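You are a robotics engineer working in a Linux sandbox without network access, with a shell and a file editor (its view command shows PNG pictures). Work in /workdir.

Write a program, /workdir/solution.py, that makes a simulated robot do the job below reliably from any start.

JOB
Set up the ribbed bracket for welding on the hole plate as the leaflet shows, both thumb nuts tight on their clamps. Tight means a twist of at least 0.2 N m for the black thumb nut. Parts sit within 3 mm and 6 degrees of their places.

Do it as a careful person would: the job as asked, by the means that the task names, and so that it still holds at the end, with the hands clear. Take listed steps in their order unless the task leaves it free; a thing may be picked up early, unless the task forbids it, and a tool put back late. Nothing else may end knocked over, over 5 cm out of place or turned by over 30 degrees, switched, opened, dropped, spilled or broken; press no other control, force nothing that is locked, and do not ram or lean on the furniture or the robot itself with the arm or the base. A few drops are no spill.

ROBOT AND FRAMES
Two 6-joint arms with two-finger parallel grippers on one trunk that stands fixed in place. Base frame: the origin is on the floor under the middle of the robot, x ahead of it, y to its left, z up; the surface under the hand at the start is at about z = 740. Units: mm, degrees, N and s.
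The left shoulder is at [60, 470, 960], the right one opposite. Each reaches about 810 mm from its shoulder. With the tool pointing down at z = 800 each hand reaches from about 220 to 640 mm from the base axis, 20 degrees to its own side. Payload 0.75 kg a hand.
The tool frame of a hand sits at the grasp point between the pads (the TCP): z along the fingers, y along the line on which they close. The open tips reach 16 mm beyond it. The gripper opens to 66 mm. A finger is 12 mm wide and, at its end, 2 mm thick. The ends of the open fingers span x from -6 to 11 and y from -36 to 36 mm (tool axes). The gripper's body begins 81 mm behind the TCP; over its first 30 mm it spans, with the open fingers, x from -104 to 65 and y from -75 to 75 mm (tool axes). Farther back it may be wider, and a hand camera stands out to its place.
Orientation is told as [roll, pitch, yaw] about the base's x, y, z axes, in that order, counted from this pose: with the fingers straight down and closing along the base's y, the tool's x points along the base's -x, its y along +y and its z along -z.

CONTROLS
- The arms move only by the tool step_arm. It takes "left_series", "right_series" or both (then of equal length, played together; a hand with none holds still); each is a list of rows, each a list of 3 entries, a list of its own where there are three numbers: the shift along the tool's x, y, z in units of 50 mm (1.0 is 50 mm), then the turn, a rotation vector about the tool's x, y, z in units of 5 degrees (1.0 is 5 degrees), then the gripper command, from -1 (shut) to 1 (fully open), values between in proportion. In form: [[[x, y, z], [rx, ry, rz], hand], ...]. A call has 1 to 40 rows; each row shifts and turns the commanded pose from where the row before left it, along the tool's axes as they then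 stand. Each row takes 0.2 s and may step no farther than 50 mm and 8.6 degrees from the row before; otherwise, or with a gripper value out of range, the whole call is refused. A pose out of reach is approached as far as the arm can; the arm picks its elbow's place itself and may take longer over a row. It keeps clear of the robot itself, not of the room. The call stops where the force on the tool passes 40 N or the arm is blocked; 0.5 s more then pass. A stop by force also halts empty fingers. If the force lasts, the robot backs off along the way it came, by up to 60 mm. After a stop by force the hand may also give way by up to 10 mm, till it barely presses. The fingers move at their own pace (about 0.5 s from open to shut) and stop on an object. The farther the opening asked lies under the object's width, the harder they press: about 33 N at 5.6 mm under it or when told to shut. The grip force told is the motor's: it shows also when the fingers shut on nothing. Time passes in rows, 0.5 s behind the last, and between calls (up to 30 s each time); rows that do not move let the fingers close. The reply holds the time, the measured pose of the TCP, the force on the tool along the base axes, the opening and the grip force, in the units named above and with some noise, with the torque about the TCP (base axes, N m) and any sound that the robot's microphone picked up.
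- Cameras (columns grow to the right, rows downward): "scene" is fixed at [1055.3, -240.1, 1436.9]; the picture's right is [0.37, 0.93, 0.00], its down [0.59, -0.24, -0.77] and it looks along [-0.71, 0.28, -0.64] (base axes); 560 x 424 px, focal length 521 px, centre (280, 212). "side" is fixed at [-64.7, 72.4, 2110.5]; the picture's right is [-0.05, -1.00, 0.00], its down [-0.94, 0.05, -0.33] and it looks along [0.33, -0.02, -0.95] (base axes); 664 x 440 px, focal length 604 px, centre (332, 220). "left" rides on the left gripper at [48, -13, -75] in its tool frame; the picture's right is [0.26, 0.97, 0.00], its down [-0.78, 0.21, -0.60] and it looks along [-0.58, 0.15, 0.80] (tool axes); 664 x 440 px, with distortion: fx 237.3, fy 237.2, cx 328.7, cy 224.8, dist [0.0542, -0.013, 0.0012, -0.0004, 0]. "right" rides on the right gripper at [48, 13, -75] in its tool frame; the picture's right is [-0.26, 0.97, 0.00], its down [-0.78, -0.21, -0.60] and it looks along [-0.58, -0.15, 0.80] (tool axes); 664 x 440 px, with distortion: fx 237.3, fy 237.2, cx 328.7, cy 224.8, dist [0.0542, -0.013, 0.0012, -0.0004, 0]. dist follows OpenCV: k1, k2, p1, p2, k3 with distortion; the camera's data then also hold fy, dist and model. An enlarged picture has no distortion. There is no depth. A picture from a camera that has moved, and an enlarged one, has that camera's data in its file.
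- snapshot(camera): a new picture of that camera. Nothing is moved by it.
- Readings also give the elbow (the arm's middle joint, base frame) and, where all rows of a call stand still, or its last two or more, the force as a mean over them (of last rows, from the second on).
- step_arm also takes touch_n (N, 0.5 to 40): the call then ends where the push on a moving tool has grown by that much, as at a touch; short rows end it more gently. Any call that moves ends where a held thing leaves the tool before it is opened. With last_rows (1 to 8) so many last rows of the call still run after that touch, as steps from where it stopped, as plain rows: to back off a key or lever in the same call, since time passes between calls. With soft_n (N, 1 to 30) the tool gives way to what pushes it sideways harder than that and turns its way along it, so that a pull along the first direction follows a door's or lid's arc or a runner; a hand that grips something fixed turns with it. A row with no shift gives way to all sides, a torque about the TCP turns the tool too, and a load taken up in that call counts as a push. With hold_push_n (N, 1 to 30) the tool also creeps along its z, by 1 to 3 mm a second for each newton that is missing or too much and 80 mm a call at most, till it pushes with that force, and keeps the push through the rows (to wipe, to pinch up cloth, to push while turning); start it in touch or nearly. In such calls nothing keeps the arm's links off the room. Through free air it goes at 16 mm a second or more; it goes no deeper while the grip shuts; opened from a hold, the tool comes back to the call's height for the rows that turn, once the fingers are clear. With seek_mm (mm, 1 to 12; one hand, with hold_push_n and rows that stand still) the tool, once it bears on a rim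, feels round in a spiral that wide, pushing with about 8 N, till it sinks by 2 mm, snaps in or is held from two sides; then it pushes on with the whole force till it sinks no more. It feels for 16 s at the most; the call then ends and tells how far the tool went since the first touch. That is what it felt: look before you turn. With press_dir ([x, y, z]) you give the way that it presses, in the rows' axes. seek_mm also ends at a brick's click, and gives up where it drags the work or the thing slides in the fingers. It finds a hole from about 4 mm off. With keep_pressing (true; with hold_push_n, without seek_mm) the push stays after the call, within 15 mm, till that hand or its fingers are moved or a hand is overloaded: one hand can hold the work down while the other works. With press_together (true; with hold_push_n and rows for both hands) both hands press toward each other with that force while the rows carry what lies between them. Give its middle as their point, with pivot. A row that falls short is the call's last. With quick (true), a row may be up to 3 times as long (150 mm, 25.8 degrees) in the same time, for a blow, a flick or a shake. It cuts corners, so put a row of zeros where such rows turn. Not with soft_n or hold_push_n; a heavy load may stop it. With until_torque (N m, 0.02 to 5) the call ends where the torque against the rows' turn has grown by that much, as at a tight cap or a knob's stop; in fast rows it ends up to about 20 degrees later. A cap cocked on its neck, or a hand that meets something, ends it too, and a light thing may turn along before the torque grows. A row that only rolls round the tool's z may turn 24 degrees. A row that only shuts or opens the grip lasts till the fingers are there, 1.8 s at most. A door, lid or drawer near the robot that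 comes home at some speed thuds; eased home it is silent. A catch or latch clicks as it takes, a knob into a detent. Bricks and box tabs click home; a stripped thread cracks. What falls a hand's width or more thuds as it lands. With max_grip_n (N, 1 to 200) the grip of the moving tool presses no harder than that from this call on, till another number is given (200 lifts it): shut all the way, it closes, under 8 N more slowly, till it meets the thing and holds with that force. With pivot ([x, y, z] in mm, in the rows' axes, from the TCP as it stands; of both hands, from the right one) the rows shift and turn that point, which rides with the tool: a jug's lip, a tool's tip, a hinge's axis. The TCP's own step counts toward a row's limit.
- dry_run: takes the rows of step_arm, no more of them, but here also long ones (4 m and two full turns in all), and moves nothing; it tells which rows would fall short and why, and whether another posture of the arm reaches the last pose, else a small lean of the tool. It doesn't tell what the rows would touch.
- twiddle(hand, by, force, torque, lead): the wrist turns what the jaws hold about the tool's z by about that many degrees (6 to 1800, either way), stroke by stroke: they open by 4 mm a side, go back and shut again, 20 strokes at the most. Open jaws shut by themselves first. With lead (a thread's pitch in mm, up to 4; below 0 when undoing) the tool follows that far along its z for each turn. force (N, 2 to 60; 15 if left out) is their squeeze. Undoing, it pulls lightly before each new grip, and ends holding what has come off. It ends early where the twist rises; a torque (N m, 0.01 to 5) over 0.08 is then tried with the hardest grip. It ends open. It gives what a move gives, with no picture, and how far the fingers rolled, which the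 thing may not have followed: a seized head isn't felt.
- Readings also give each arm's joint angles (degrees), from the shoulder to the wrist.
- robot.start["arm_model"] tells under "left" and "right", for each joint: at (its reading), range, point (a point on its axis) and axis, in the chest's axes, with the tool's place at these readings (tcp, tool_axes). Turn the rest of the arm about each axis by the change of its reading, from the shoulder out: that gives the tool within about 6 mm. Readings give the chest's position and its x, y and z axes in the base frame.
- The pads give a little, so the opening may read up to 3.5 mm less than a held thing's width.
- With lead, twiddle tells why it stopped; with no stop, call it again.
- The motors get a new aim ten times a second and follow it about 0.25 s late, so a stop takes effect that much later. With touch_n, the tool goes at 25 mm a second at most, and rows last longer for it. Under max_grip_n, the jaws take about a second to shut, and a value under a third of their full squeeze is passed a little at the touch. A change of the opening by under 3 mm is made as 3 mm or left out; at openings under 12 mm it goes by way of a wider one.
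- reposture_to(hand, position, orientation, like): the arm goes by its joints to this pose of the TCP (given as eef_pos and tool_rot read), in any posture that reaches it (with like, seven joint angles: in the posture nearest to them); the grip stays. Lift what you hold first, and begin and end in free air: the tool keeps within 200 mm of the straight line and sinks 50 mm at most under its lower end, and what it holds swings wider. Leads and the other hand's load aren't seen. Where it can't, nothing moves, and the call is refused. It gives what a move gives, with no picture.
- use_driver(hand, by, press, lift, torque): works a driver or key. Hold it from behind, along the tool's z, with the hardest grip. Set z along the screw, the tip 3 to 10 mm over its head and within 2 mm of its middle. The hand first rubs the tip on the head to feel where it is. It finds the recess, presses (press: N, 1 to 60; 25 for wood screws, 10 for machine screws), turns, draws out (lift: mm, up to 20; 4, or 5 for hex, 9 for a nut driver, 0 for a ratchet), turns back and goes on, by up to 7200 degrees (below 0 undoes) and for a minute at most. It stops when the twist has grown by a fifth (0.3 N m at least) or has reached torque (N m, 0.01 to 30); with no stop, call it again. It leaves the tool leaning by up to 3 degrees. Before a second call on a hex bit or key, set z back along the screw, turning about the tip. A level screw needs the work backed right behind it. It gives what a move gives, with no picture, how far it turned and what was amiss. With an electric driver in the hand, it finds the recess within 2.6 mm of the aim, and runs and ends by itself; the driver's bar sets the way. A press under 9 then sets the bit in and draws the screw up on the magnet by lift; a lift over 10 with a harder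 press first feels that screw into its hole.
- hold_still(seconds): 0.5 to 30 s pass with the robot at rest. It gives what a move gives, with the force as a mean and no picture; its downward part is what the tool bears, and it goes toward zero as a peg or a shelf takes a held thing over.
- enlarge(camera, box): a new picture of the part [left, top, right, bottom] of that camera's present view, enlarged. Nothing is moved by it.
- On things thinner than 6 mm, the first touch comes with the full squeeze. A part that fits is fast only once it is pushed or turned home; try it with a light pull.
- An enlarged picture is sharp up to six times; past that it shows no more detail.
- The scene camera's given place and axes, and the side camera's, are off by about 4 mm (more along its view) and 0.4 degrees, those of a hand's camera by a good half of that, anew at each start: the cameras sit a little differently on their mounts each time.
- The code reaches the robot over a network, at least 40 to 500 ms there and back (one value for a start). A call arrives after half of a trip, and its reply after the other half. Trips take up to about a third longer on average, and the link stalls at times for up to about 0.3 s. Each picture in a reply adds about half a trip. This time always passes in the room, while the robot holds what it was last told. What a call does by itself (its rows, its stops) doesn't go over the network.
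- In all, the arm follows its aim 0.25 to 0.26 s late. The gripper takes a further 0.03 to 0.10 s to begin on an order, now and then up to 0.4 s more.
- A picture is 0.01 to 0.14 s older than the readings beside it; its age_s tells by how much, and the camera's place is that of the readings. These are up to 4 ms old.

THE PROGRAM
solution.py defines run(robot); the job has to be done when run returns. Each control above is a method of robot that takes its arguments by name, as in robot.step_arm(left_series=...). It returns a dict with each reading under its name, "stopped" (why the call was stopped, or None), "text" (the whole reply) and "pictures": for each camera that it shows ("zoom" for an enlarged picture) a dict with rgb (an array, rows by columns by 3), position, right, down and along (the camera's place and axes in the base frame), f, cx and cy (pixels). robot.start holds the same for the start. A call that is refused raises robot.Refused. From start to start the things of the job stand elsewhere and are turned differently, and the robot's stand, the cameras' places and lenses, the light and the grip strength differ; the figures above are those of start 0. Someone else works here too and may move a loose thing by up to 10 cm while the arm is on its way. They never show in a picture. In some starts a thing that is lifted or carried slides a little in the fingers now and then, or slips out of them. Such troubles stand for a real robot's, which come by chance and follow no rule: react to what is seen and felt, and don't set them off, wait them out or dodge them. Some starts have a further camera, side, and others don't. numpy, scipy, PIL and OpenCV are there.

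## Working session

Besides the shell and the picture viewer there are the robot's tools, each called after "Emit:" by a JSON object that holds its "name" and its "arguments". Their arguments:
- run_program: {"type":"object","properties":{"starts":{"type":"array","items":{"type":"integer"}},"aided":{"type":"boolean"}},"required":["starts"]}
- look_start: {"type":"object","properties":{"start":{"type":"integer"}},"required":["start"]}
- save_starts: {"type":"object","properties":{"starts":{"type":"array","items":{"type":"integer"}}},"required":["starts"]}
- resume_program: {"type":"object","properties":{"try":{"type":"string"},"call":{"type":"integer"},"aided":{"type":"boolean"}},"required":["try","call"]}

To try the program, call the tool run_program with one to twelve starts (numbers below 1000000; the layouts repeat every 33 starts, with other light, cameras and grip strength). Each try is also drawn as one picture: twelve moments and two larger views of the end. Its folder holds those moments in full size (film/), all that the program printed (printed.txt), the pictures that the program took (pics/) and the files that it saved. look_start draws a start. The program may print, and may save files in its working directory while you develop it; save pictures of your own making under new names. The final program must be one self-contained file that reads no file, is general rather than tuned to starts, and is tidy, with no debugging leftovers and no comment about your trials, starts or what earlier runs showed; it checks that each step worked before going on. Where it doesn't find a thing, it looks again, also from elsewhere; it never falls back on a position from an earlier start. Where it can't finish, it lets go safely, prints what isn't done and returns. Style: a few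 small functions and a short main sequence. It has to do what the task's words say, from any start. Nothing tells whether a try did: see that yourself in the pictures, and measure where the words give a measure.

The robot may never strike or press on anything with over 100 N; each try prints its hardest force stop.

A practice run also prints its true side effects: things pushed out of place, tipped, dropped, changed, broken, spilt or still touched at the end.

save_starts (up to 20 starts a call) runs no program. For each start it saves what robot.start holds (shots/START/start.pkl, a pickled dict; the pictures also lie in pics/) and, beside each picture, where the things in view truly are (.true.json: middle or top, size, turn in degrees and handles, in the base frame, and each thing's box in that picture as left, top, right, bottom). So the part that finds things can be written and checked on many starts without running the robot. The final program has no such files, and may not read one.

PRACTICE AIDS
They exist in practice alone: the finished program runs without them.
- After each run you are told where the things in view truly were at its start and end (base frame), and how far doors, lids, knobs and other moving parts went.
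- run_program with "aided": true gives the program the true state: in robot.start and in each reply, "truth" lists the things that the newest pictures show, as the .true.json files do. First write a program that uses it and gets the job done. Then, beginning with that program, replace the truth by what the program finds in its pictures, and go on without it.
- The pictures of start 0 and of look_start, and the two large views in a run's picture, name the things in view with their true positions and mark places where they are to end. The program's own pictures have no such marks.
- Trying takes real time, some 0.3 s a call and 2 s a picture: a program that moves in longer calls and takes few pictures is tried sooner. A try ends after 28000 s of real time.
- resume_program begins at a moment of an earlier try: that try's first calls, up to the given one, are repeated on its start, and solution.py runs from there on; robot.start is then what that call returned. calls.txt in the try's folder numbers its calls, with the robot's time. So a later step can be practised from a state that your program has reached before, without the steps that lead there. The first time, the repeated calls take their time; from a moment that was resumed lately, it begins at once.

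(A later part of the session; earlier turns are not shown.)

```bash
cd /workdir; cat src/h_job.py
```

```text
# ---------------------------------------------------------------- picking up

def surroundings(kind, poses, margin):
    """Points around a part in each of the poses, for a picture to take in."""
    corners = np.vstack([apply(pose, kind.shape.corners) for pose in poses])
    return np.vstack([corners + (x, y, 0) for x, y in outline(2 * margin, 2 * margin)])


def check_way_up(view, part, score, others):
    """Make sure on which side a nut or a boss has its collar; a collar out of sight counts by the score of the whole."""
    kind, collar, scores = part.kind, Shape(part.kind.shape.slabs[1]), []
    for pose in (part.pose, turned_over(kind, part.pose)):
        found = fit(view, [(collar, pose)], part.middle, doubt(0.3, 0.3), [(kind.shape, pose), *others])
        scores.append(found.score if found.count > 40 and pose[2, 2] < 0.7 else 0.55 * score)
    note("collar", kind.name, *scores)  #D
    if scores[1] > scores[0]:
        part.pose = pose
        raise Mishap(f"the {kind.name} lies the other way up")


def look_closely(cell, arm, part):
    """How a lying part has to be moved to where the hand's camera sees it; a part that is not there is lost."""
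    kind, others = part.kind, cell.bodies(part)
    view = cell.look(arm, surroundings(kind, [part.pose], 22))
    for sideways in (3, 9):
        found = fit(view, [part.body], part.middle, resting_doubt(kind, part.pose, sideways) + doubt((0, 0, 2), 0), others)
        note("close", kind.name, found, view, [part.body], others)  #D
        if found.score > 0.48 and found.count > 40:
            part.pose = found.motion @ part.pose
            if kind in WAISTS:
                check_way_up(view, part, found.score, others)
            return found.motion
    if part is not arm.other.part:
        cell.rule_out(part)
    raise Mishap(f"the {kind.name} is not where it was seen")


def come_over(cell, arm, part, tool):
    """Bring the open hand over a pose at a part and look; tells where that pose is, as the camera sees the part."""
    arm.opening = OPEN
    cell.travel(arm, shift(0, 0, HOVER) @ tool, polite=part is arm.other.part)
    for _ in range(3):
        before, tool = tool, look_closely(cell, arm, part) @ tool
        if norm(gap(before, tool)) < 7:
            break
        arm.move(shift(0, 0, HOVER) @ tool)
    if not np.isfinite(tool_costs(arm, tool[None], 0, None)[0]):
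        raise Mishap(f"the {part.kind.name} has to be taken in another way")
    return tool


def take_hold(cell, arm, part, grasp, tool):
    """Go down on a part and close the fingers on it."""
    tool, arm.opening = come_over(cell, arm, part, tool), grasp.opening
    clearance = apply(part.pose, part.kind.shape.corners)[:, 2].max() - apply(tool, TIP)[2] + 7
    arm.settle(shift(0, 0, clearance) @ tool, TIP[None], 1.5, 4)
    if arm.settle(tool, TIP[None], 1.5, 1.5, free=False) > 2.5:
        raise Mishap(f"the fingers do not get down to the {part.kind.name}")
    if apply(tool, HULL)[:, 2].min() < TABLE + 2.5:
        arm.move(shift(0, 0, -4) @ tool, 4, free=False)
    arm.grip(0)
    note("gripped", arm.name, arm.width, grasp.width, gap(tool, arm.pose))  #D
    if not max(grasp.width / 2, grasp.width - 5) < arm.width < grasp.width + 2:
        arm.grip(grasp.opening)
        raise Mishap(f"the fingers missed the {part.kind.name}")
    arm.grasp = grasp
    miss = inv(arm.pose) @ tool
    arm.take_part(part, shift(0, -miss[1, 3], 0) @ miss @ inv(grasp.pose) @ grasp.approach @ inv(tool) @ part.pose)


def hold_doubts(arm):
    """Doubts on how a part sits in the hand: as it was taken, slid down or swung between the pads, or anyhow."""
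    closing = arm.pose[:3, 1]
    level = unit(np.cross(closing, UP))
    axes = frame(np.c_[level, closing, np.cross(level, closing)])
    return doubt((1, 0.6, 1), (0.5, 1.5, 0.6), axes), doubt((1.5, 0.6, 5), (0.6, 6, 0.8), axes), doubt((7, 1, 7), (3, 15, 3), axes)


def watch(cell, arm, place=None):
    """Measure how the part sits in the hand; near its place, the camera is first set right on the fixture."""
    kind, fixture, pose = arm.part.kind, cell.fixture(arm.part), arm.pose @ arm.hold
    view = cell.look(arm, surroundings(kind, [pose], 14) if place is None else surroundings(kind, [pose, place], 50 - kind.shape.radius / 3))
    if place is not None:
        arm.register(view, fixture, [(kind.shape, pose)])
    body, fits = (kind.shape, arm.pose @ arm.first_hold), []
    for spread in hold_doubts(arm):
        if len(fits) < 2 or max(found.score for found in fits) < 0.6:
            fits.append(fit(view, [body], arm.pose[:3, 3], spread, fixture))
            note("held", kind.name, fits[-1], view, [body], fixture)  #D
    found = max(fits, key=lambda found: found.score - 0.04 * fits.index(found))
    if found.score < 0.4:
        raise Mishap(f"the {kind.name} is not to be made out in the hand")
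    arm.part.pose = found.motion @ body[1]
    arm.hold = inv(arm.pose) @ arm.part.pose
    if found is not fits[0]:
        arm.first_hold = arm.hold


def let_go(arm):
    """Leave the held part where it is."""
    arm.forget_part()
    arm.relax()
    arm.grip(arm.grasp.opening)


def withdraw(arm):
    arm.move(shift(0, 0, HOVER) @ arm.pose, 15, free=False)


def lift(cell, arm):
    """Take the weight of the part in the hand, from the table or from the other hand."""
    if arm.part is arm.other.part:
        arm.load = arm.part.kind.mass
        arm.relax()
        let_go(arm.other)
        withdraw(arm.other)
        cell.park(arm.other)
    else:
        start, arm.load = arm.pose, arm.part.kind.mass
        arm.move(shift(0, 0, 35) @ start, 10, free=False)
    watch(cell, arm)


def tow(cell, part, arm, tool, hole, pull):
    """Pull a part along, with the shut fingertips pressed into a hole of it; then it has to be looked for again."""
    note("tow", part.kind.name, arm.name, hole, pull, round(angle(tool[:3, 2], -UP)))  #D
    hole = apply(inv(part.pose), hole)
    tool = come_over(cell, arm, part, tool)
    arm.grip(0)
    arm.settle(shift(0, 0, 7) @ tool, TIP[None], 1, 2.5)
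    arm.lead(paced(arm.line(arm.pose, shift(0, 0, -3) @ tool), 4), press=3)
    start = aim = arm.pose
    note("probe", gap(tool, arm.pose))  #D
    with suppress(Halt):
        for most in (norm(pull), 25, 15):
            missing = (pull - gap(start, arm.pose)[:3]) * [1, 1, 0]
            before, aim = aim, shift(*missing * min(1, most / norm(missing))) @ aim
            arm.lead(paced(arm.line(before, aim), 5), press=3 + 22 * part.kind.mass)
            note("towed", gap(start, arm.pose))  #D
        arm.relax()
    part.pose = towed(part.kind, part.pose, apply(part.pose, hole), gap(start, arm.pose)[:3] * [1, 1, 0])
    withdraw(arm)
    cell.rise(arm)
    part.lose()


# ---------------------------------------------------------------- putting down and fitting

def tool_over(arm, place, height):
    """The pose of the tool that has the held part at a height over its place."""
    return shift(0, 0, height) @ nearest_twin(arm.part.kind, place, arm.pose @ arm.hold) @ inv(arm.hold)


def height_over(arm, place):
    return apply(arm.pose @ arm.hold, arm.part.kind.shape.middle)[2] - apply(place, arm.part.kind.shape.middle)[2]


def line_up(cell, arm, place, height):
    """Hold the part at a height right over its place, as the camera sees it."""
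    kind = arm.part.kind
    for _ in range(2):
        watch(cell, arm, place)
        arm.settle(tool_over(arm, place, height), apply(arm.hold, kind.shape.corners), kind.play, 2.5, free=height > kind.entry + 2)


def release_height(cell, arm, place):
    """How far over its place the part has to be let go for the fingertips to stay clear."""
    skins = gripper_skin(np.array([arm.grasp.width, arm.grasp.opening]))[:, SKIN[:, 2] > 0]
    tips = apply(tool_over(arm, place, 0), skins.reshape(-1, 3))
    return float(np.clip((cell.relief(arm.part).height(tips, 1) + 0.5 - tips[:, 2]).max(), 0, arm.part.kind.drop))


def sink(arm, place, end, most):
    """Lower the part step by step to a height over its place, or till it trails the hand's aim by the most allowed."""
    aim = height = height_over(arm, place)
    while height > end + 1.2 and height - aim < most - 1:
        aim = max(aim - 10, end - 3) if height - aim < 2.5 else max(aim - 5, height - most)
        arm.move(tool_over(arm, place, aim), 6, free=False)
        height = height_over(arm, place)
        note("sink", arm.part.kind.name, end, aim, height, gap(tool_over(arm, place, height), arm.pose))  #D
    return height <= end + 1.2


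def insert(cell, arm, place):
    """Lower the part into its place; where it catches, ease it up, line it up anew and try a little aside."""
    kind = arm.part.kind
    for tries in range(6):
        height = min(height_over(arm, place) + 4.5, kind.entry + 5)
        if tries:
            arm.move(tool_over(arm, place, height), 6, free=False)
        line_up(cell, arm, place, height)
        end, aside = release_height(cell, arm, place), 0.3 * tries * kind.play * circle(2)[RANDOM.integers(40)]
        if sink(arm, shift(*aside, 0) @ place, end, 9 + 2 * tries) and kind.entry > 10:
            return
        watch(cell, arm, place)
        sideways, upward = misfit(kind, arm.part.pose, shift(0, 0, end / 2) @ place)
        note("inserted", kind.name, sideways, upward, end)  #D
        if upward < 2.2 + end / 2 + tries * kind.entry / 100 and sideways < 3:
            return
    raise Mishap(f"the {kind.name} does not go in")


def look_at_place(cell, arm, part, place):
    """Measure how a part that has been let go sits at its place; if it is not there, it is lost."""
    kind, others = part.kind, cell.fixture(part)
    view = cell.look(arm, surroundings(kind, [place], 50 - kind.shape.radius / 3))
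    twin = nearest_twin(kind, place, part.pose)
    arm.register(view, others, [(kind.shape, twin)])
    yaw = 0.01 if spins_freely(kind, place) else 1
    snug, loose = doubt((0.6, 0.6, 1.5), (0.4, 0.4, yaw)), doubt((1, 1, 2), (1.5, 1.5, 2 * yaw))
    options = [(twin, snug), (twin, loose)] + [(part.pose, loose)] * (not sits(part, place))
    fits = [(fit(view, [(kind.shape, pose)], apply(pose, kind.shape.middle), spread, others), pose) for pose, spread in options]
    found, pose = max(fits, key=lambda pair: pair[0].score + 0.12 * (pair[0].spread is snug and kind is not NUT))
    note("confirm", kind.name, found, view, [(kind.shape, pose)], others)  #D
    part.pose = found.motion @ pose
    note("confirmed", kind.name, np.array(misfit(kind, part.pose, place)), truth(kind))  #D
    if found.score < 0.4:
        part.lose()
        raise Mishap(f"the {kind.name} is not to be seen in its place")


def seat(cell, arm, place):
    """Get the held part from over its place into it, let go and check; a part that is well in is not pulled out again."""
    part = arm.part
    try:
        insert(cell, arm, place)
    except Mishap as mishap:
        note("CAUGHT", mishap)  #D
        if not arm.part or height_over(arm, place) > max(part.kind.entry - 6, 1.2):
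            raise
    let_go(arm)
    withdraw(arm)
    arm.grip(OPEN)
    look_at_place(cell, arm, part, place)
    if not sits(part, place):
        raise Mishap(f"the {part.kind.name} does not sit in its place")


def set_down(cell, arm, tool):
    if norm(gap(arm.pose, tool)[[0, 1, 3, 4, 5]]) > 1:
        cell.travel(arm, shift(0, 0, 25) @ tool)
    arm.move(shift(0, 0, -8) @ tool, 5, free=False)
    let_go(arm)
    withdraw(arm)


# ---------------------------------------------------------------- the thumb nuts

SEATED_TWIST = 0.17  # N m; a nut that resists like this twice running has been pulled up till the pads slip on it


def stroke_of(cell, arm, place):
    """The longest clockwise turn about the stud through the tool's pose: poses 5 degrees apart, and the present one's index."""
    tools, middle = place @ turn(2, np.arange(300, -301, -5)) @ inv(place) @ tool_over(arm, place, 0), 60
    costs, elbow = tool_costs(arm, tools, arm.grasp.opening, cell.relief(arm.part)), arm.solve(tools)[:, 2]
    barred = np.flatnonzero(np.r_[True, (costs > min(costs[middle], 8) + 3) | (elbow < min(elbow[middle] - 4, 42)), True]) - 1
    first, last = barred[barred < middle].max() + 1, barred[barred > middle].min()
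    if last - first < 6:
        raise Mishap("the hand has no room to turn the thumb nut")
    return tools[first:last], middle - first


def wind(arm, tools, pieces, twists):
    """Turn the held nut through the poses, piece by piece, and add the twists felt; it ends early when the nut is seated."""
    with suppress(Halt):
        for piece in np.array_split(tools, min(pieces, len(tools))):
            path = paced(np.vstack([arm.q, arm.solve(piece)]), 30)
            arm.lead(path, press=1.5)
            twists.append((path[-1, 5] - arm.q[5]) / GIVE[5] / -arm.pose[2, 2])
            note("wind", twists[-1], arm.twist, arm.width, gap(piece[-1], arm.pose))  #D
            if min(twists[-2:]) > SEATED_TWIST:
                break


def swing_back(arm, part, tools):
    """Take the open fingers back round the nut through the poses, and grip it anew."""
    path = paced(np.vstack([arm.q, arm.solve(tools)]), 30)
    stirred = arm.stirred(path)
    try:
        arm.lead(path)
        arm.learn(path[-1], stirred)
    except Halt:
        arm.follow(paced(path[norm(path - arm.q, axis=1).argmin() - len(path) - 1:], 10))
    arm.settle(tools[-1], TIP[None], 3, 2.5)
    arm.grip(0)
    arm.take_part(part, inv(arm.pose) @ part.pose)


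def screw(cell, arm, place, degrees):
    """Turn the held nut down its stud stroke by stroke, by so many degrees or till it is tight; then let go."""
    part, (stroke, at), twists = arm.part, stroke_of(cell, arm, place), [0]
    height, arm.load = min(height_over(arm, place), NUT.entry), 0.0
    arm.move(shift(0, 0, height - 5) @ stroke[at], 4, free=False)
    note("nut", height_over(arm, place), len(stroke), at, gap(shift(0, 0, height) @ stroke[at], arm.pose))  #D
    while True:
        near = height < 2.2 or twists[-1] > SEATED_TWIST
        wind(arm, shift(0, 0, height - 1) @ stroke[at:], max(2, len(stroke) // 8) if near else 1, twists)
        degrees, at, reached = degrees - 5 * (len(stroke) - at), 0, norm(stroke[:, :3, 1] - arm.pose[:3, 1], axis=1).argmin()
        let_go(arm)
        look_at_place(cell, arm, part, shift(0, 0, height) @ place)
        height = part.pose[2, 3] - place[2, 3]
        note("stroke", height, degrees, np.array(twists[-3:]))  #D
        if height < -3:
            part.pose = turned_over(NUT, part.pose)
        if not engaged(part, place):
            raise Mishap("the thumb nut is not properly on its stud")
        part.tight = min(twists[-2:]) > SEATED_TWIST and height < 2
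        if part.tight or degrees <= 0:
            break
        if min(twists[-5:]) > SEATED_TWIST:
            raise Mishap("the thumb nut sticks on its stud")
        swing_back(arm, part, shift(0, 0, height) @ stroke[reached::-1])
    withdraw(arm)
    arm.in_step = False


# ---------------------------------------------------------------- the job

SEARCH_ORDER = (WEB, RIB, FOOT, TOP, COPPER, CLAMP, PIN, NUT, BOSS)
MOST_FAILURES = 9


def survey(cell):
    """Look over the whole table for the parts that are lost."""
    views = []
    for arm in cell.arms:
        views += survey_views(cell, arm)
    for (apart, least), kind in itertools.product(PASSES, SEARCH_ORDER):
        identify(cell, kind, views, TABLE_AREA, apart, least)
    note("found", [(p.kind.name, None if p.pose is None else p.middle.round().tolist()) for p in cell.parts if p.place is None])  #D


def search(cell, part, place):
    """Look for a lost part around where it was last, and then everywhere."""
    if part.last_pose is not None:
        spot = apply(part.last_pose, part.kind.shape.middle) * [1, 1, 0]
        arm = min(cell.arms, key=lambda arm: norm(apply(arm.base @ arm.shoulder, np.zeros(3)) - spot))
        arm.opening, area = OPEN, np.c_[outline(240, 240, 0, *spot[:2]), np.zeros(4)]
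        ways = (0, 0, -1), (0.5, 0, -1), (0, -0.5 * arm.side, -1)
        views = list(filter(None, (cell.go_and_look(arm, area, (300, 380, 460), looking_along(way)) for way in ways)))
        for apart, least in PASSES[1:]:
            identify(cell, part.kind, views, area[[2, 0], :2], apart, least, [pose for pose in (place, part.last_pose) if pose is not None])
    if part.pose is None:
        survey(cell)
    if part.pose is None:
        cell.phantoms.pop(part.kind, None)
        raise Mishap(f"a {part.kind.name} is not to be found")


def pick_up(cell, part, place, arms, side=0):
    """Take a part with one of the arms; one that is on its mate already is worked home from there."""
    leg, tool = plan_pick(cell, part, place, arms, side)
    note("plan", part.kind.name, leg.cost, leg.arm and (leg.arm.name, leg.then, leg.grasp.point, leg.grasp.width, round(angle(tool[:3, 2], -UP)), round(angle(leg.end[:3, 2], -UP))))  #D
    if not leg.arm:
        if len(arms) > 1 and not engaged(part, place):
            cell.rule_out(part)
        raise Mishap(f"no hand can take the {part.kind.name}")
    take_hold(cell, leg.arm, part, leg.grasp, tool)
    if part.kind is NUT and engaged(part, place):
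        screw(cell, leg.arm, place, 3000)
    elif engaged(part, place) and part.failures % 4:
        leg.arm.load = part.kind.mass
        seat(cell, leg.arm, place)
    else:
        lift(cell, leg.arm)


def carry_on(cell, arm, place):
    """Take the held part one leg further on its way to its place."""
    part, leg = arm.part, plan_carry(cell, arm, place)
    note("leg", part.kind.name, leg.cost, leg.then)  #D
    if not leg.arm:
        raise Mishap(f"the {part.kind.name} cannot be brought to its place")
    if leg.then == "set down":
        set_down(cell, arm, leg.end)
    elif leg.then == "hand over":
        cell.travel(arm, leg.end)
        watch(cell, arm)
        pick_up(cell, part, place, [arm.other], side=-np.sign(inv(arm.hold)[0, 3]))
    else:
        cell.travel(arm, shift(0, 0, part.kind.entry + 14) @ leg.end)
        if part.kind is NUT:
            line_up(cell, arm, place, NUT.entry + 5)
            screw(cell, arm, place, 200)
        else:
            seat(cell, arm, place)


def straight_down(cell, arm):
    """The pose of the tool that leaves the held part as low as it gets where it is."""
    corners = apply(arm.pose @ arm.hold, arm.part.kind.shape.corners)
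    points = np.vstack([corners, apply(arm.pose, gripper_skin(arm.grasp.opening))])
    return shift(0, 0, (cell.relief(arm.part).height(points, 2) - points[:, 2]).max() + 3) @ arm.pose


def recover(cell, give_up_hold):
    """After a mishap, get both hands clear of things; a part that is given up goes on a free spot, or else straight down."""
    for arm in sorted(cell.arms, key=lambda arm: arm.load):
        with suppress(Mishap):
            if arm.part and not arm.load:
                let_go(arm)
            cell.rise(arm)
            if arm.part and give_up_hold and (leg := plan_carry(cell, arm, None)).arm:
                set_down(cell, arm, leg.end)
        with suppress(Mishap):
            if arm.part and give_up_hold:
                set_down(cell, arm, straight_down(cell, arm))


def has_arrived(cell, part, place):
    if place is None:
        return not hemmed_in(cell, part)
    return part.tight if part.kind is NUT else sits(part, place)


def bring(cell, part, place):
    """Get a part into its place, or with no place out into the open, whatever happens on the way."""
    trouble = "it takes too many steps"
    for _ in range(30):
        holder = next((arm for arm in cell.arms if arm.part is part), None)
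        part.ground()
        try:
            if holder:
                carry_on(cell, holder, place)
            elif part.pose is None:
                search(cell, part, place)
            elif has_arrived(cell, part, place):
                return
            elif not engaged(part, place) and (plan := plan_tow(cell, part)):
                tow(cell, part, *plan)
            else:
                pick_up(cell, part, place, cell.arms)
        except Mishap as mishap:
            note("MISHAP", mishap, truth(part.kind))  #D
            part.failures, trouble = part.failures + 1, mishap
            if part.failures > MOST_FAILURES:
                break
            recover(cell, give_up_hold=part.failures % 2 == 0)
    raise Mishap(f"a {part.kind.name} could not be fitted: {trouble}")


def install(cell, kind, place):
    """Fit a part of the kind in the place, taking the parts from right to left as the places are."""
    spare = [part for part in cell.parts if part.kind is kind and part.place is None]
    part = min(spare, key=lambda part: np.inf if part.pose is None else part.middle[1])
    bring(cell, part, place)
    part.place, part.pose = place, part.pose if kind is CLAMP else nearest_twin(kind, place, part.pose)


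def prepare(cell):
    """Learn the arms, find all parts, and fetch the small ones that the bracket would hem in."""
    wake_up(cell)
    for arm in cell.arms:
        calibrate(cell, arm)
    survey(cell)
    for part in cell.lying():
        if part.kind in (CLAMP, NUT, BOSS):
            bring(cell, part, None)


def run(robot):
    cell = Cell(robot)
    try:
        prepare(cell)
        for kind, places in LEAFLET:
            for place in places:
                install(cell, kind, place)
    except Mishap as mishap:
        print(f"Stopped, as {mishap}. Not fitted:", ", ".join(part.kind.name for part in cell.parts if part.place is None))
        note("GAVE UP", mishap)  #D
        recover(cell, give_up_hold=True)
    for arm in cell.arms:
        with suppress(Mishap):
            cell.park(arm)
```

```bash
cd /workdir; cat src/e_cell.py src/f_find.py
```

```text
# ---------------------------------------------------------------- the work cell: room, ways and viewpoints

SIGHT = unit(np.array([-0.3, 0, 1]))  # a ray of the hand's camera that passes well clear of the fingers
ATTITUDES = (turn(2, np.arange(0, 360, 15))[:, None, None] @ turn(1, np.arange(1, 82, 10))[:, None]
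             @ turn(2, np.arange(0, 360, 30)) @ DOWN).reshape(-1, 4, 4)
ROBOT_STAND = [(0, 0, 368, 2000, 835), (60, 470, 270, 260, 870), (60, -470, 270, 260, 870)]  # base frame: x, y, sizes, top
BULGES = [np.array([0, -lift - 0.55 * pull, 0.5 * lift + pull, 0, 0.5 * lift - 0.45 * pull, 0])
          for lift in (0, 10, 22) for pull in (0, 15, 40)]


class Relief:
    """The heights of all that stands on the table, on a grid of 1 mm; loose things may reach up to the floor anywhere."""
    LOW, SIZE, MARGINS = np.array([-460, -620]), np.array([800, 1240]), (0, 2, 4, 7, 12)

    def __init__(self, bodies, base, floor):
        heights = np.full(self.SIZE, TABLE, np.float32)
        stand = [(*apply(base, (x, y, 0))[:2], length, width, top + base[2, 3] - TABLE) for x, y, length, width, top in ROBOT_STAND]
        for x, y, length, width, height in FURNITURE + stand:
            (x0, x1), (y0, y1) = self.index(outline(length, width, 0, x, y)[[2, 0]])
            heights[x0:x1 + 1, y0:y1 + 1] = TABLE + height
        for shape, pose in bodies:
            points = apply(pose, shape.solid)
            np.maximum.at(heights, self.index(points), points[:, 2] + 0.2)
        self.levels = [cv2.morphologyEx(heights, cv2.MORPH_CLOSE, np.ones((3, 3)))]
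        for grow in np.diff(self.MARGINS):
            self.levels.append(cv2.dilate(self.levels[-1], cv2.getStructuringElement(cv2.MORPH_ELLIPSE, (2 * grow + 1,) * 2)))
        self.wide = np.maximum(cv2.dilate(heights, np.ones((81, 81))), floor)

    def index(self, points):
        return tuple(np.moveaxis((points[..., :2] - self.LOW + 0.5).clip(0, self.SIZE - 1).astype(int), -1, 0))

    def height(self, points, level=0):
        return self.levels[level][self.index(points)]

    def room(self, points):
        """How far each point is from the nearest thing, up to 12 mm; below zero inside one."""
        index, inner = self.index(points), (-np.inf, *self.MARGINS)
        return np.min([np.maximum(points[..., 2] - level[index], least + 0.9) for level, least in zip(self.levels, inner)], 0).clip(None, 12)

    def too_low(self, centres, radii):
        """By how much balls must rise to pass safely over everything."""
        return (self.wide[self.index(centres)] + radii + 3 - centres[..., 2]).max(-1).clip(0)


def into_leaflet(centres, radii=0.0):
    """How deep balls reach into the space where the leaflet may lean."""
    x, y, z = np.moveaxis(centres, -1, 0)
    return (np.min([(x - 160) * 0.866 - (z - TABLE) * 0.5, 300 - abs(y), 260 - z], 0) + radii).max(-1).clip(0)


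class Cell:
    """The two arms and all that is known of the parts."""

    def __init__(self, robot):
        self.robot, self.arms = robot, [Arm(robot, "left"), Arm(robot, "right")]
        self.arms[0].other, self.arms[1].other = self.arms[::-1]
        self.parts = [Part(kind) for kind, places in LEAFLET for _ in places]
        self.phantoms = {}

    def lying(self, *but):
        """The parts that are known to lie or stand somewhere."""
        return [part for part in self.parts if part.pose is not None and part not in (*but, *(arm.part for arm in self.arms))]

    def fixture(self, *but):
        return [(HOLE_PLATE, SAME)] + [part.body for part in self.lying(*but) if part.place is not None]

    def bodies(self, *but):
        return [(HOLE_PLATE, SAME)] + [part.body for part in self.lying(*but)]

    def rule_out(self, part):
        """Give up the belief that a part lies where it was seen."""
        self.phantoms.setdefault(part.kind, []).append(part.pose)
        part.lose()

    def relief(self, *but, also=()):
        floor = TABLE + max((part.kind.height for part in self.parts if part.place is None), default=0)
        return Relief([*self.bodies(*but), *also], motion(self.arms[0].errors[:6]) @ self.arms[0].base, floor)

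    def too_near(self, arm, q):
        """By how much postures of an arm come too near the other arm."""
        (centres, radii), (others, other_radii) = arm.balls(q), arm.other.balls(arm.other.q)
        return (radii[:, None] + other_radii + 20 - norm(centres[..., None, :] - others, axis=-1)).max((-1, -2)).clip(0)

    def way(self, arm, tool):
        """Paths up, across and down to a pose of the tool, no higher over things than need be."""
        relief, shares = self.relief(), np.linspace(0, 1, 41)[:, None]
        arcs = within_range(arm.q + shares * (arm.solve(tool) - arm.q) + np.sin(np.pi * shares) * np.array(BULGES)[:, None])
        balls = arm.balls(arcs)
        too_low = relief.too_low(*balls)
        best = np.argmin((too_low / 200 + into_leaflet(*balls) + self.too_near(arm, arcs)).sum(1) + norm(BULGES, axis=1))
        tools = arm.frames(arcs[best])[:, 6]
        along = np.r_[0, np.cumsum(norm(np.diff(tools[:, :3, 3], axis=0), axis=1))]
        tools[:, 2, 3] += (too_low[best] - 0.6 * abs(along - along[:, None])).max(1)
        return [within_range(path) for path in (arm.line(arm.pose, tools[0]), arm.solve(tools), arm.line(tools[-1], tool))]

    def rise(self, arm):
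        """Lift a hand clear of everything, and make sure of its commanded pose."""
        rise = self.way(arm, arm.pose)[0]
        arm.follow(paced(rise, 15), free=False)
        if not arm.in_step:
            arm.reposture(rise[-1])

    def travel(self, arm, tool, polite=False):
        """Bring the tool to a pose; the other arm is parked first, unless this one is to be polite."""
        if not polite:
            self.park(arm.other)
        if not arm.in_step:
            self.rise(arm)
        arm.follow(np.vstack([paced(path, 45 if arm.part is None else 30) for path in self.way(arm, tool)]))

    def park(self, arm):
        if abs(arm.q - PARKED).max() > 3:
            self.travel(arm, arm.frames(PARKED)[6], polite=True)

    def viewpoint(self, arm, target, distances, dislike):
        """A pose of the tool from which its camera sees the target, or None; dislike(rays, postures) ranks them."""
        tools, rays = np.repeat(ATTITUDES, len(distances), 0), np.repeat(ATTITUDES[:, :3, :3] @ SIGHT, len(distances), 0)
        further = np.tile(distances, len(ATTITUDES))
        tools[:, :3, 3] = target - tools[:, :3, :3] @ arm.mount[:3, 3] - further[:, None] * rays
        q = arm.solve(tools)
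        cost = strain(q) + dislike(rays, q) + abs(further - distances[0]) / 60 + abs(q - arm.q).max(1) / 60
        best = np.argsort(cost)[:min(np.isfinite(cost).sum(), 600)]
        balls = arm.balls(q[best])
        clear = self.relief().too_low(*balls) + into_leaflet(balls[0], balls[1] + 15) + self.too_near(arm, q[best]) == 0
        return tools[best[clear][0]] if clear.any() else None

    def look(self, arm, points):
        """A view of the points from where the hand is."""
        picture = arm.picture(points)
        return View(picture, arm.pose @ arm.mount, arm.blocks()[:len(FINGER_BLOCKS)] + arm.other.blocks())

    def go_and_look(self, arm, points, distances, dislike):
        self.park(arm.other)
        tool = self.viewpoint(arm, points.mean(0), distances, dislike)
        if tool is None:
            return None
        try:
            self.travel(arm, tool)
        except Mishap:
            self.rise(arm)
            return None
        return self.look(arm, points)


def looking_down(rays, q):
    return angle(rays, -UP) / 10


def looking_along(way, roll=None):
    return lambda rays, q: angle(rays, unit(np.array(way))) / 8 + (0 if roll is None else abs(q[:, 5] - roll) / 20)


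# ---------------------------------------------------------------- finding the station and learning the arms

def station_views(cell, area):
    """Views in the base frame and how far off they may be: from the fixed cameras first, then from the hands."""
    for camera in ("scene", "side"):
        if camera in cell.robot.start["pictures"]:
            pose = camera_pose(cell.robot.start["pictures"][camera])
            yield View(picture_of(cell.robot, camera, pose, area), pose), doubt(6, (0.5, 0.5, 3))
    for arm in cell.arms:
        view = cell.go_and_look(arm, apply(arm.base, area), (420, 480), looking_down)
        cell.park(arm)
        if view:
            view.pose = inv(arm.base) @ view.pose
            yield view, doubt(15, 3)


def find_station(cell):
    """Find the hole plate roughly, and so the station's frame."""
    spots = grid((380, -220), (660, 180), 8, 765)
    for view, spread in station_views(cell, np.c_[outline(420, 690, 0, 520, -20), [765] * 4]):
        guesses = [pose for _, pose in sweep(view, HOLE_PLATE, turn(2, np.arange(-12, 13, 4)), spots, 8)[:4]]
        found, guess = max(((fit(view, [(HOLE_PLATE, g)], g[:3, 3], spread), g) for g in guesses), key=lambda pair: pair[0].score)
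        note("station", "", found, view, [(HOLE_PLATE, guess)])  #D
        if found.score > 0.42:
            pose = found.motion @ guess
            for arm in cell.arms:
                arm.base = inv(shift(*pose[:3, 3]) @ turn(2, rotvec(pose[:3, :3])[2]))
            return
    raise Mishap("the hole plate was not found")


def calibrate(cell, arm):
    """Learn the arm's errors by looking at the hole plate from several sides."""
    side, seen = -arm.side, 0
    looks = [((0.2, 0.2 * side, -1), None, 300), ((0.3, 0.3 * side, -1), 80 * side, 240), ((0.4, side, -0.7), None, 330),
             ((1, 0.1 * side, -0.8), -70 * side, 260), ((0.1, 0.5 * side, -1), -150 * side, 230),
             ((0.5, 0.5 * side, -1), None, 200), ((0.3, 0, -1), None, 380), ((0, 0.6 * side, -1), None, 380)]
    for way, roll, distance in looks:
        distances = (distance, distance + 60, distance + 120) if seen else (360, 420)
        view = cell.go_and_look(arm, HOLE_PLATE.corners * (1.05 if seen else 1.3), distances, looking_along(way, roll))
        seen += bool(view and arm.register(view, cell.fixture()))
        if seen == 6:
            break
    if seen < 3:
        raise Mishap(f"the {arm.name} hand's camera does not make out the hole plate")


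def wake_up(cell):
    for arm in cell.arms:
        arm.reposture(PARKED)
        arm.grip(OPEN)
        for waist in (10, 20, -10, 0):
            if arm.find_fingertips():
                break
            arm.reposture(PARKED + [waist * arm.side, 0, 0, 0, -waist, 0])
    find_station(cell)


def survey_views(cell, arm):
    """Views from above, till nearly all of the arm's half of the table has been seen twice."""
    spots = grid(*TABLE_AREA, 20, TABLE + 10)
    spots = spots[(arm.side * spots[:, 1] > 0) & (into_leaflet(spots[:, None] - [50, 0, 0]) == 0)]
    patches, nearness = spots[:, None] + np.c_[circle(24)[::10], np.zeros(4)], np.exp(-(norm(spots - spots[:, None], axis=2) / 90) ** 2)
    owed = np.where((abs(spots[:, 1]) < 480) & (spots[:, 0] < 220), 2, 1)
    while (need := nearness @ owed.clip(0) ** 2).max() > 11:
        target = np.argmax(need * RANDOM.uniform(0.9, 1, len(spots)))
        view = cell.go_and_look(arm, np.c_[outline(240, 240), np.zeros(4)] + spots[target], (330, 400, 480), looking_down)
        owed -= (nearness[target] > 0.9) | (view.sees(patches).all(1) if view else nearness[target] > 0.6)
        if view:
            yield view


# ---------------------------------------------------------------- finding the parts

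PASSES = (True, 0.53), (True, 0.4), (False, 0.28)  # whether a part has to lie apart from known things, and the score it needs


def has_tint(colours, tint):
    red, green, blue = np.moveaxis(np.log(colours + 8), -1, 0)
    warm, yellow = red - green, green - blue
    grey = warm + yellow < 0.2
    return {"brass": yellow - warm > np.where(green > 5.45, 0.11, 0.2), "copper": (warm > 0.3) | (green > 5.35) & (yellow > 0.06),
            "orange": warm > 0.32, "steel": grey & (green > 4.0), "black": grey & (green < 5.0)}[tint]


def resting_doubt(kind, pose, sideways):
    """How far a part that was seen to rest in a pose may be from it."""
    upright = spins_freely(kind, pose) or kind.name in RACK_SLOTS and pose[2, 2] > 0.95
    turns = (0.6, 0.6, 0.01 if spins_freely(kind, pose) else 1.5) if upright else (4, 4, 1.5 * sideways)
    return doubt((sideways, sideways, 1.5 if upright else 1 + kind.shape.radius / 25), turns)


def usualness(pose):
    return 1 if pose[2, 2] > 0.9 else 0.87


def shows(view, kind, pose):
    return view.sees(apply(pose, thinned(kind.shape.solid, 80))).mean() > 0.55


def stands_out(view, kind, pose):
    """From 0.4 to 1: how well the part's colour fills its outline, and ends there."""
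    inside, middle = apply(pose, thinned(kind.shape.solid, 80)), apply(pose, kind.shape.middle)
    rim = apply(pose, kind.shape.corners)
    rim = rim[cv2.convexHull(view.pixels(rim).astype(np.float32), returnPoints=False)[:, 0]]
    outward = unit(np.cross(np.cross(middle - view.pose[:3, 3], rim - middle), middle - view.pose[:3, 3]))
    filled, spilled = (has_tint(view.colours(p[view.sees(p)]), kind.tint).sum() / max(view.sees(p).sum(), 1) for p in (inside, rim + 4 * outward))
    return 0.4 + 0.6 * min(filled / 0.8, 1) * (1 - 0.6 * spilled)


def guesses(view, kind, relief, area, known):
    """The most likely poses of a kind of part in a view; given blocks around the known things, only those apart from them."""
    small = kind.shape.radius < 50
    spots = grid(*area, 3 if small else 6)
    heights = relief.height(spots, 1)
    spots[:, 2] = heights if small else np.maximum(heights - 4, TABLE + 6)
    spots, found = spots[view.sees(spots) & ((heights < TABLE + 12) | (not known))], []

    def around(centres, diameter):
        return centres[:, None] + np.c_[circle(diameter)[::5], np.zeros(8)]
    for rest in kind.rests:
        likely, middle = spots, apply(rest, kind.shape.middle)
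        if usualness(rest) < 1:
            likely = likely[(relief.height(around(likely, 24)) > likely[:, 2:] - 3).all(1)]
        likely = likely[has_tint(view.colours(around(likely + middle, 12 if small else 40)), kind.tint).sum(1) >= 5]
        if known and small:
            likely = likely[view.mask(known, 3)[view.index(view.pixels(likely + middle))] > 0]
        elif known:
            likely = likely[has_tint(view.colours(around(likely + middle, 110)), kind.tint).sum(1) <= 6]
        yaws = [0] if spins_freely(kind, rest) else np.arange(0, 360, 15) if small else np.arange(0, 180, 7.5)
        best = [option for option in sweep(view, kind.shape, turn(2, yaws) @ rest, likely, 3 if small else 6) if shows(view, kind, option[1])]
        found += [(score * usualness(pose) * stands_out(view, kind, pose) ** 2, pose, view) for score, pose in best[:10]]
    return found


def judge(views, kind, pose, others):
    """How well the views that show a part confirm it in a pose, and that pose as they see it."""
    middle, body = apply(pose, kind.shape.middle), [(kind.shape, pose)]
    showing = [view for view in views if shows(view, kind, pose)]
    fits = [fit(view, body, middle, doubt(2, 0.3), others) for view in showing]
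    weights = [min(f.count, 150) for f in fits]
    if sum(weights) < 25:
        return 0, pose
    scores = [f.score * stands_out(view, kind, f.motion @ pose) for f, view in zip(fits, showing)]
    return usualness(pose) * np.dot(scores, weights) / (sum(weights) + 12), fused(fits).motion @ pose


def ruled_out(cell, kind, pose):
    """Whether a pose is taken by something else, or has been looked at closely in vain."""
    inside = apply(pose, thinned(kind.shape.solid, 200))
    return (any(max(misfit(kind, pose, phantom)) < 9 for phantom in cell.phantoms.get(kind, []))
            or any((shape.distance(apply(inv(there), inside)) < 0).mean() > 0.15 for shape, there in cell.bodies()))


def shortlist(cell, kind, ranked):
    """Of guesses in their order, the few poses that fit best; no spot gets more than four tries."""
    fits, tried = [], np.zeros((0, 3))
    for _, pose, view in ranked:
        middle = apply(pose, kind.shape.middle)
        if len(fits) < 18 and (norm(tried - middle, axis=1) < 0.8 * kind.shape.radius).sum() < 4 and not ruled_out(cell, kind, pose):
            found, tried = fit(view, [(kind.shape, pose)], middle, resting_doubt(kind, pose, 3.5)), np.vstack([tried, middle])
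            fits.append((found.score * usualness(pose) * stands_out(view, kind, found.motion @ pose), found.motion @ pose))
    return [pose for score, pose in sorted(fits, key=lambda pair: -pair[0])[:9] if score > 0.22]


def identify(cell, kind, views, area, apart, least, hints=()):
    """Give the lost parts of a kind the poses at which the views show such parts; hints are poses worth a try."""
    lost = sorted((part for part in cell.parts if part.kind is kind and part.pose is None), key=lambda part: -part.failures)
    if not lost:
        return
    relief, anywhere = cell.relief(), not (kind.name in RACK_SLOTS and apart)
    known = [*FURNITURE_BLOCKS * (kind.tint in ("steel", "black")), LEAFLET_BLOCK, *(apply(pose, shape.corners) for shape, pose in cell.bodies())] * apart
    ranked = sorted((guess for view in views if anywhere for guess in guesses(view, kind, relief, area, known)), key=lambda guess: -guess[0])
    options = [judge(views, kind, pose, cell.bodies()) for pose in (*RACK_SLOTS.get(kind.name, []), *hints)]
    for part in lost:
        options += [judge(views, kind, pose, cell.bodies()) for pose in shortlist(cell, kind, ranked)]
        options = sorted((option for option in options if not ruled_out(cell, kind, option[1])), key=lambda option: -option[0])
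        for score, pose in options:  #D
            note("option", kind.name, score, apply(pose, kind.shape.middle), pose[:3, 2])  #D
        if not options or options[0][0] < (least if anywhere else 0.22):
            return
        part.pose = options[0][1]
```

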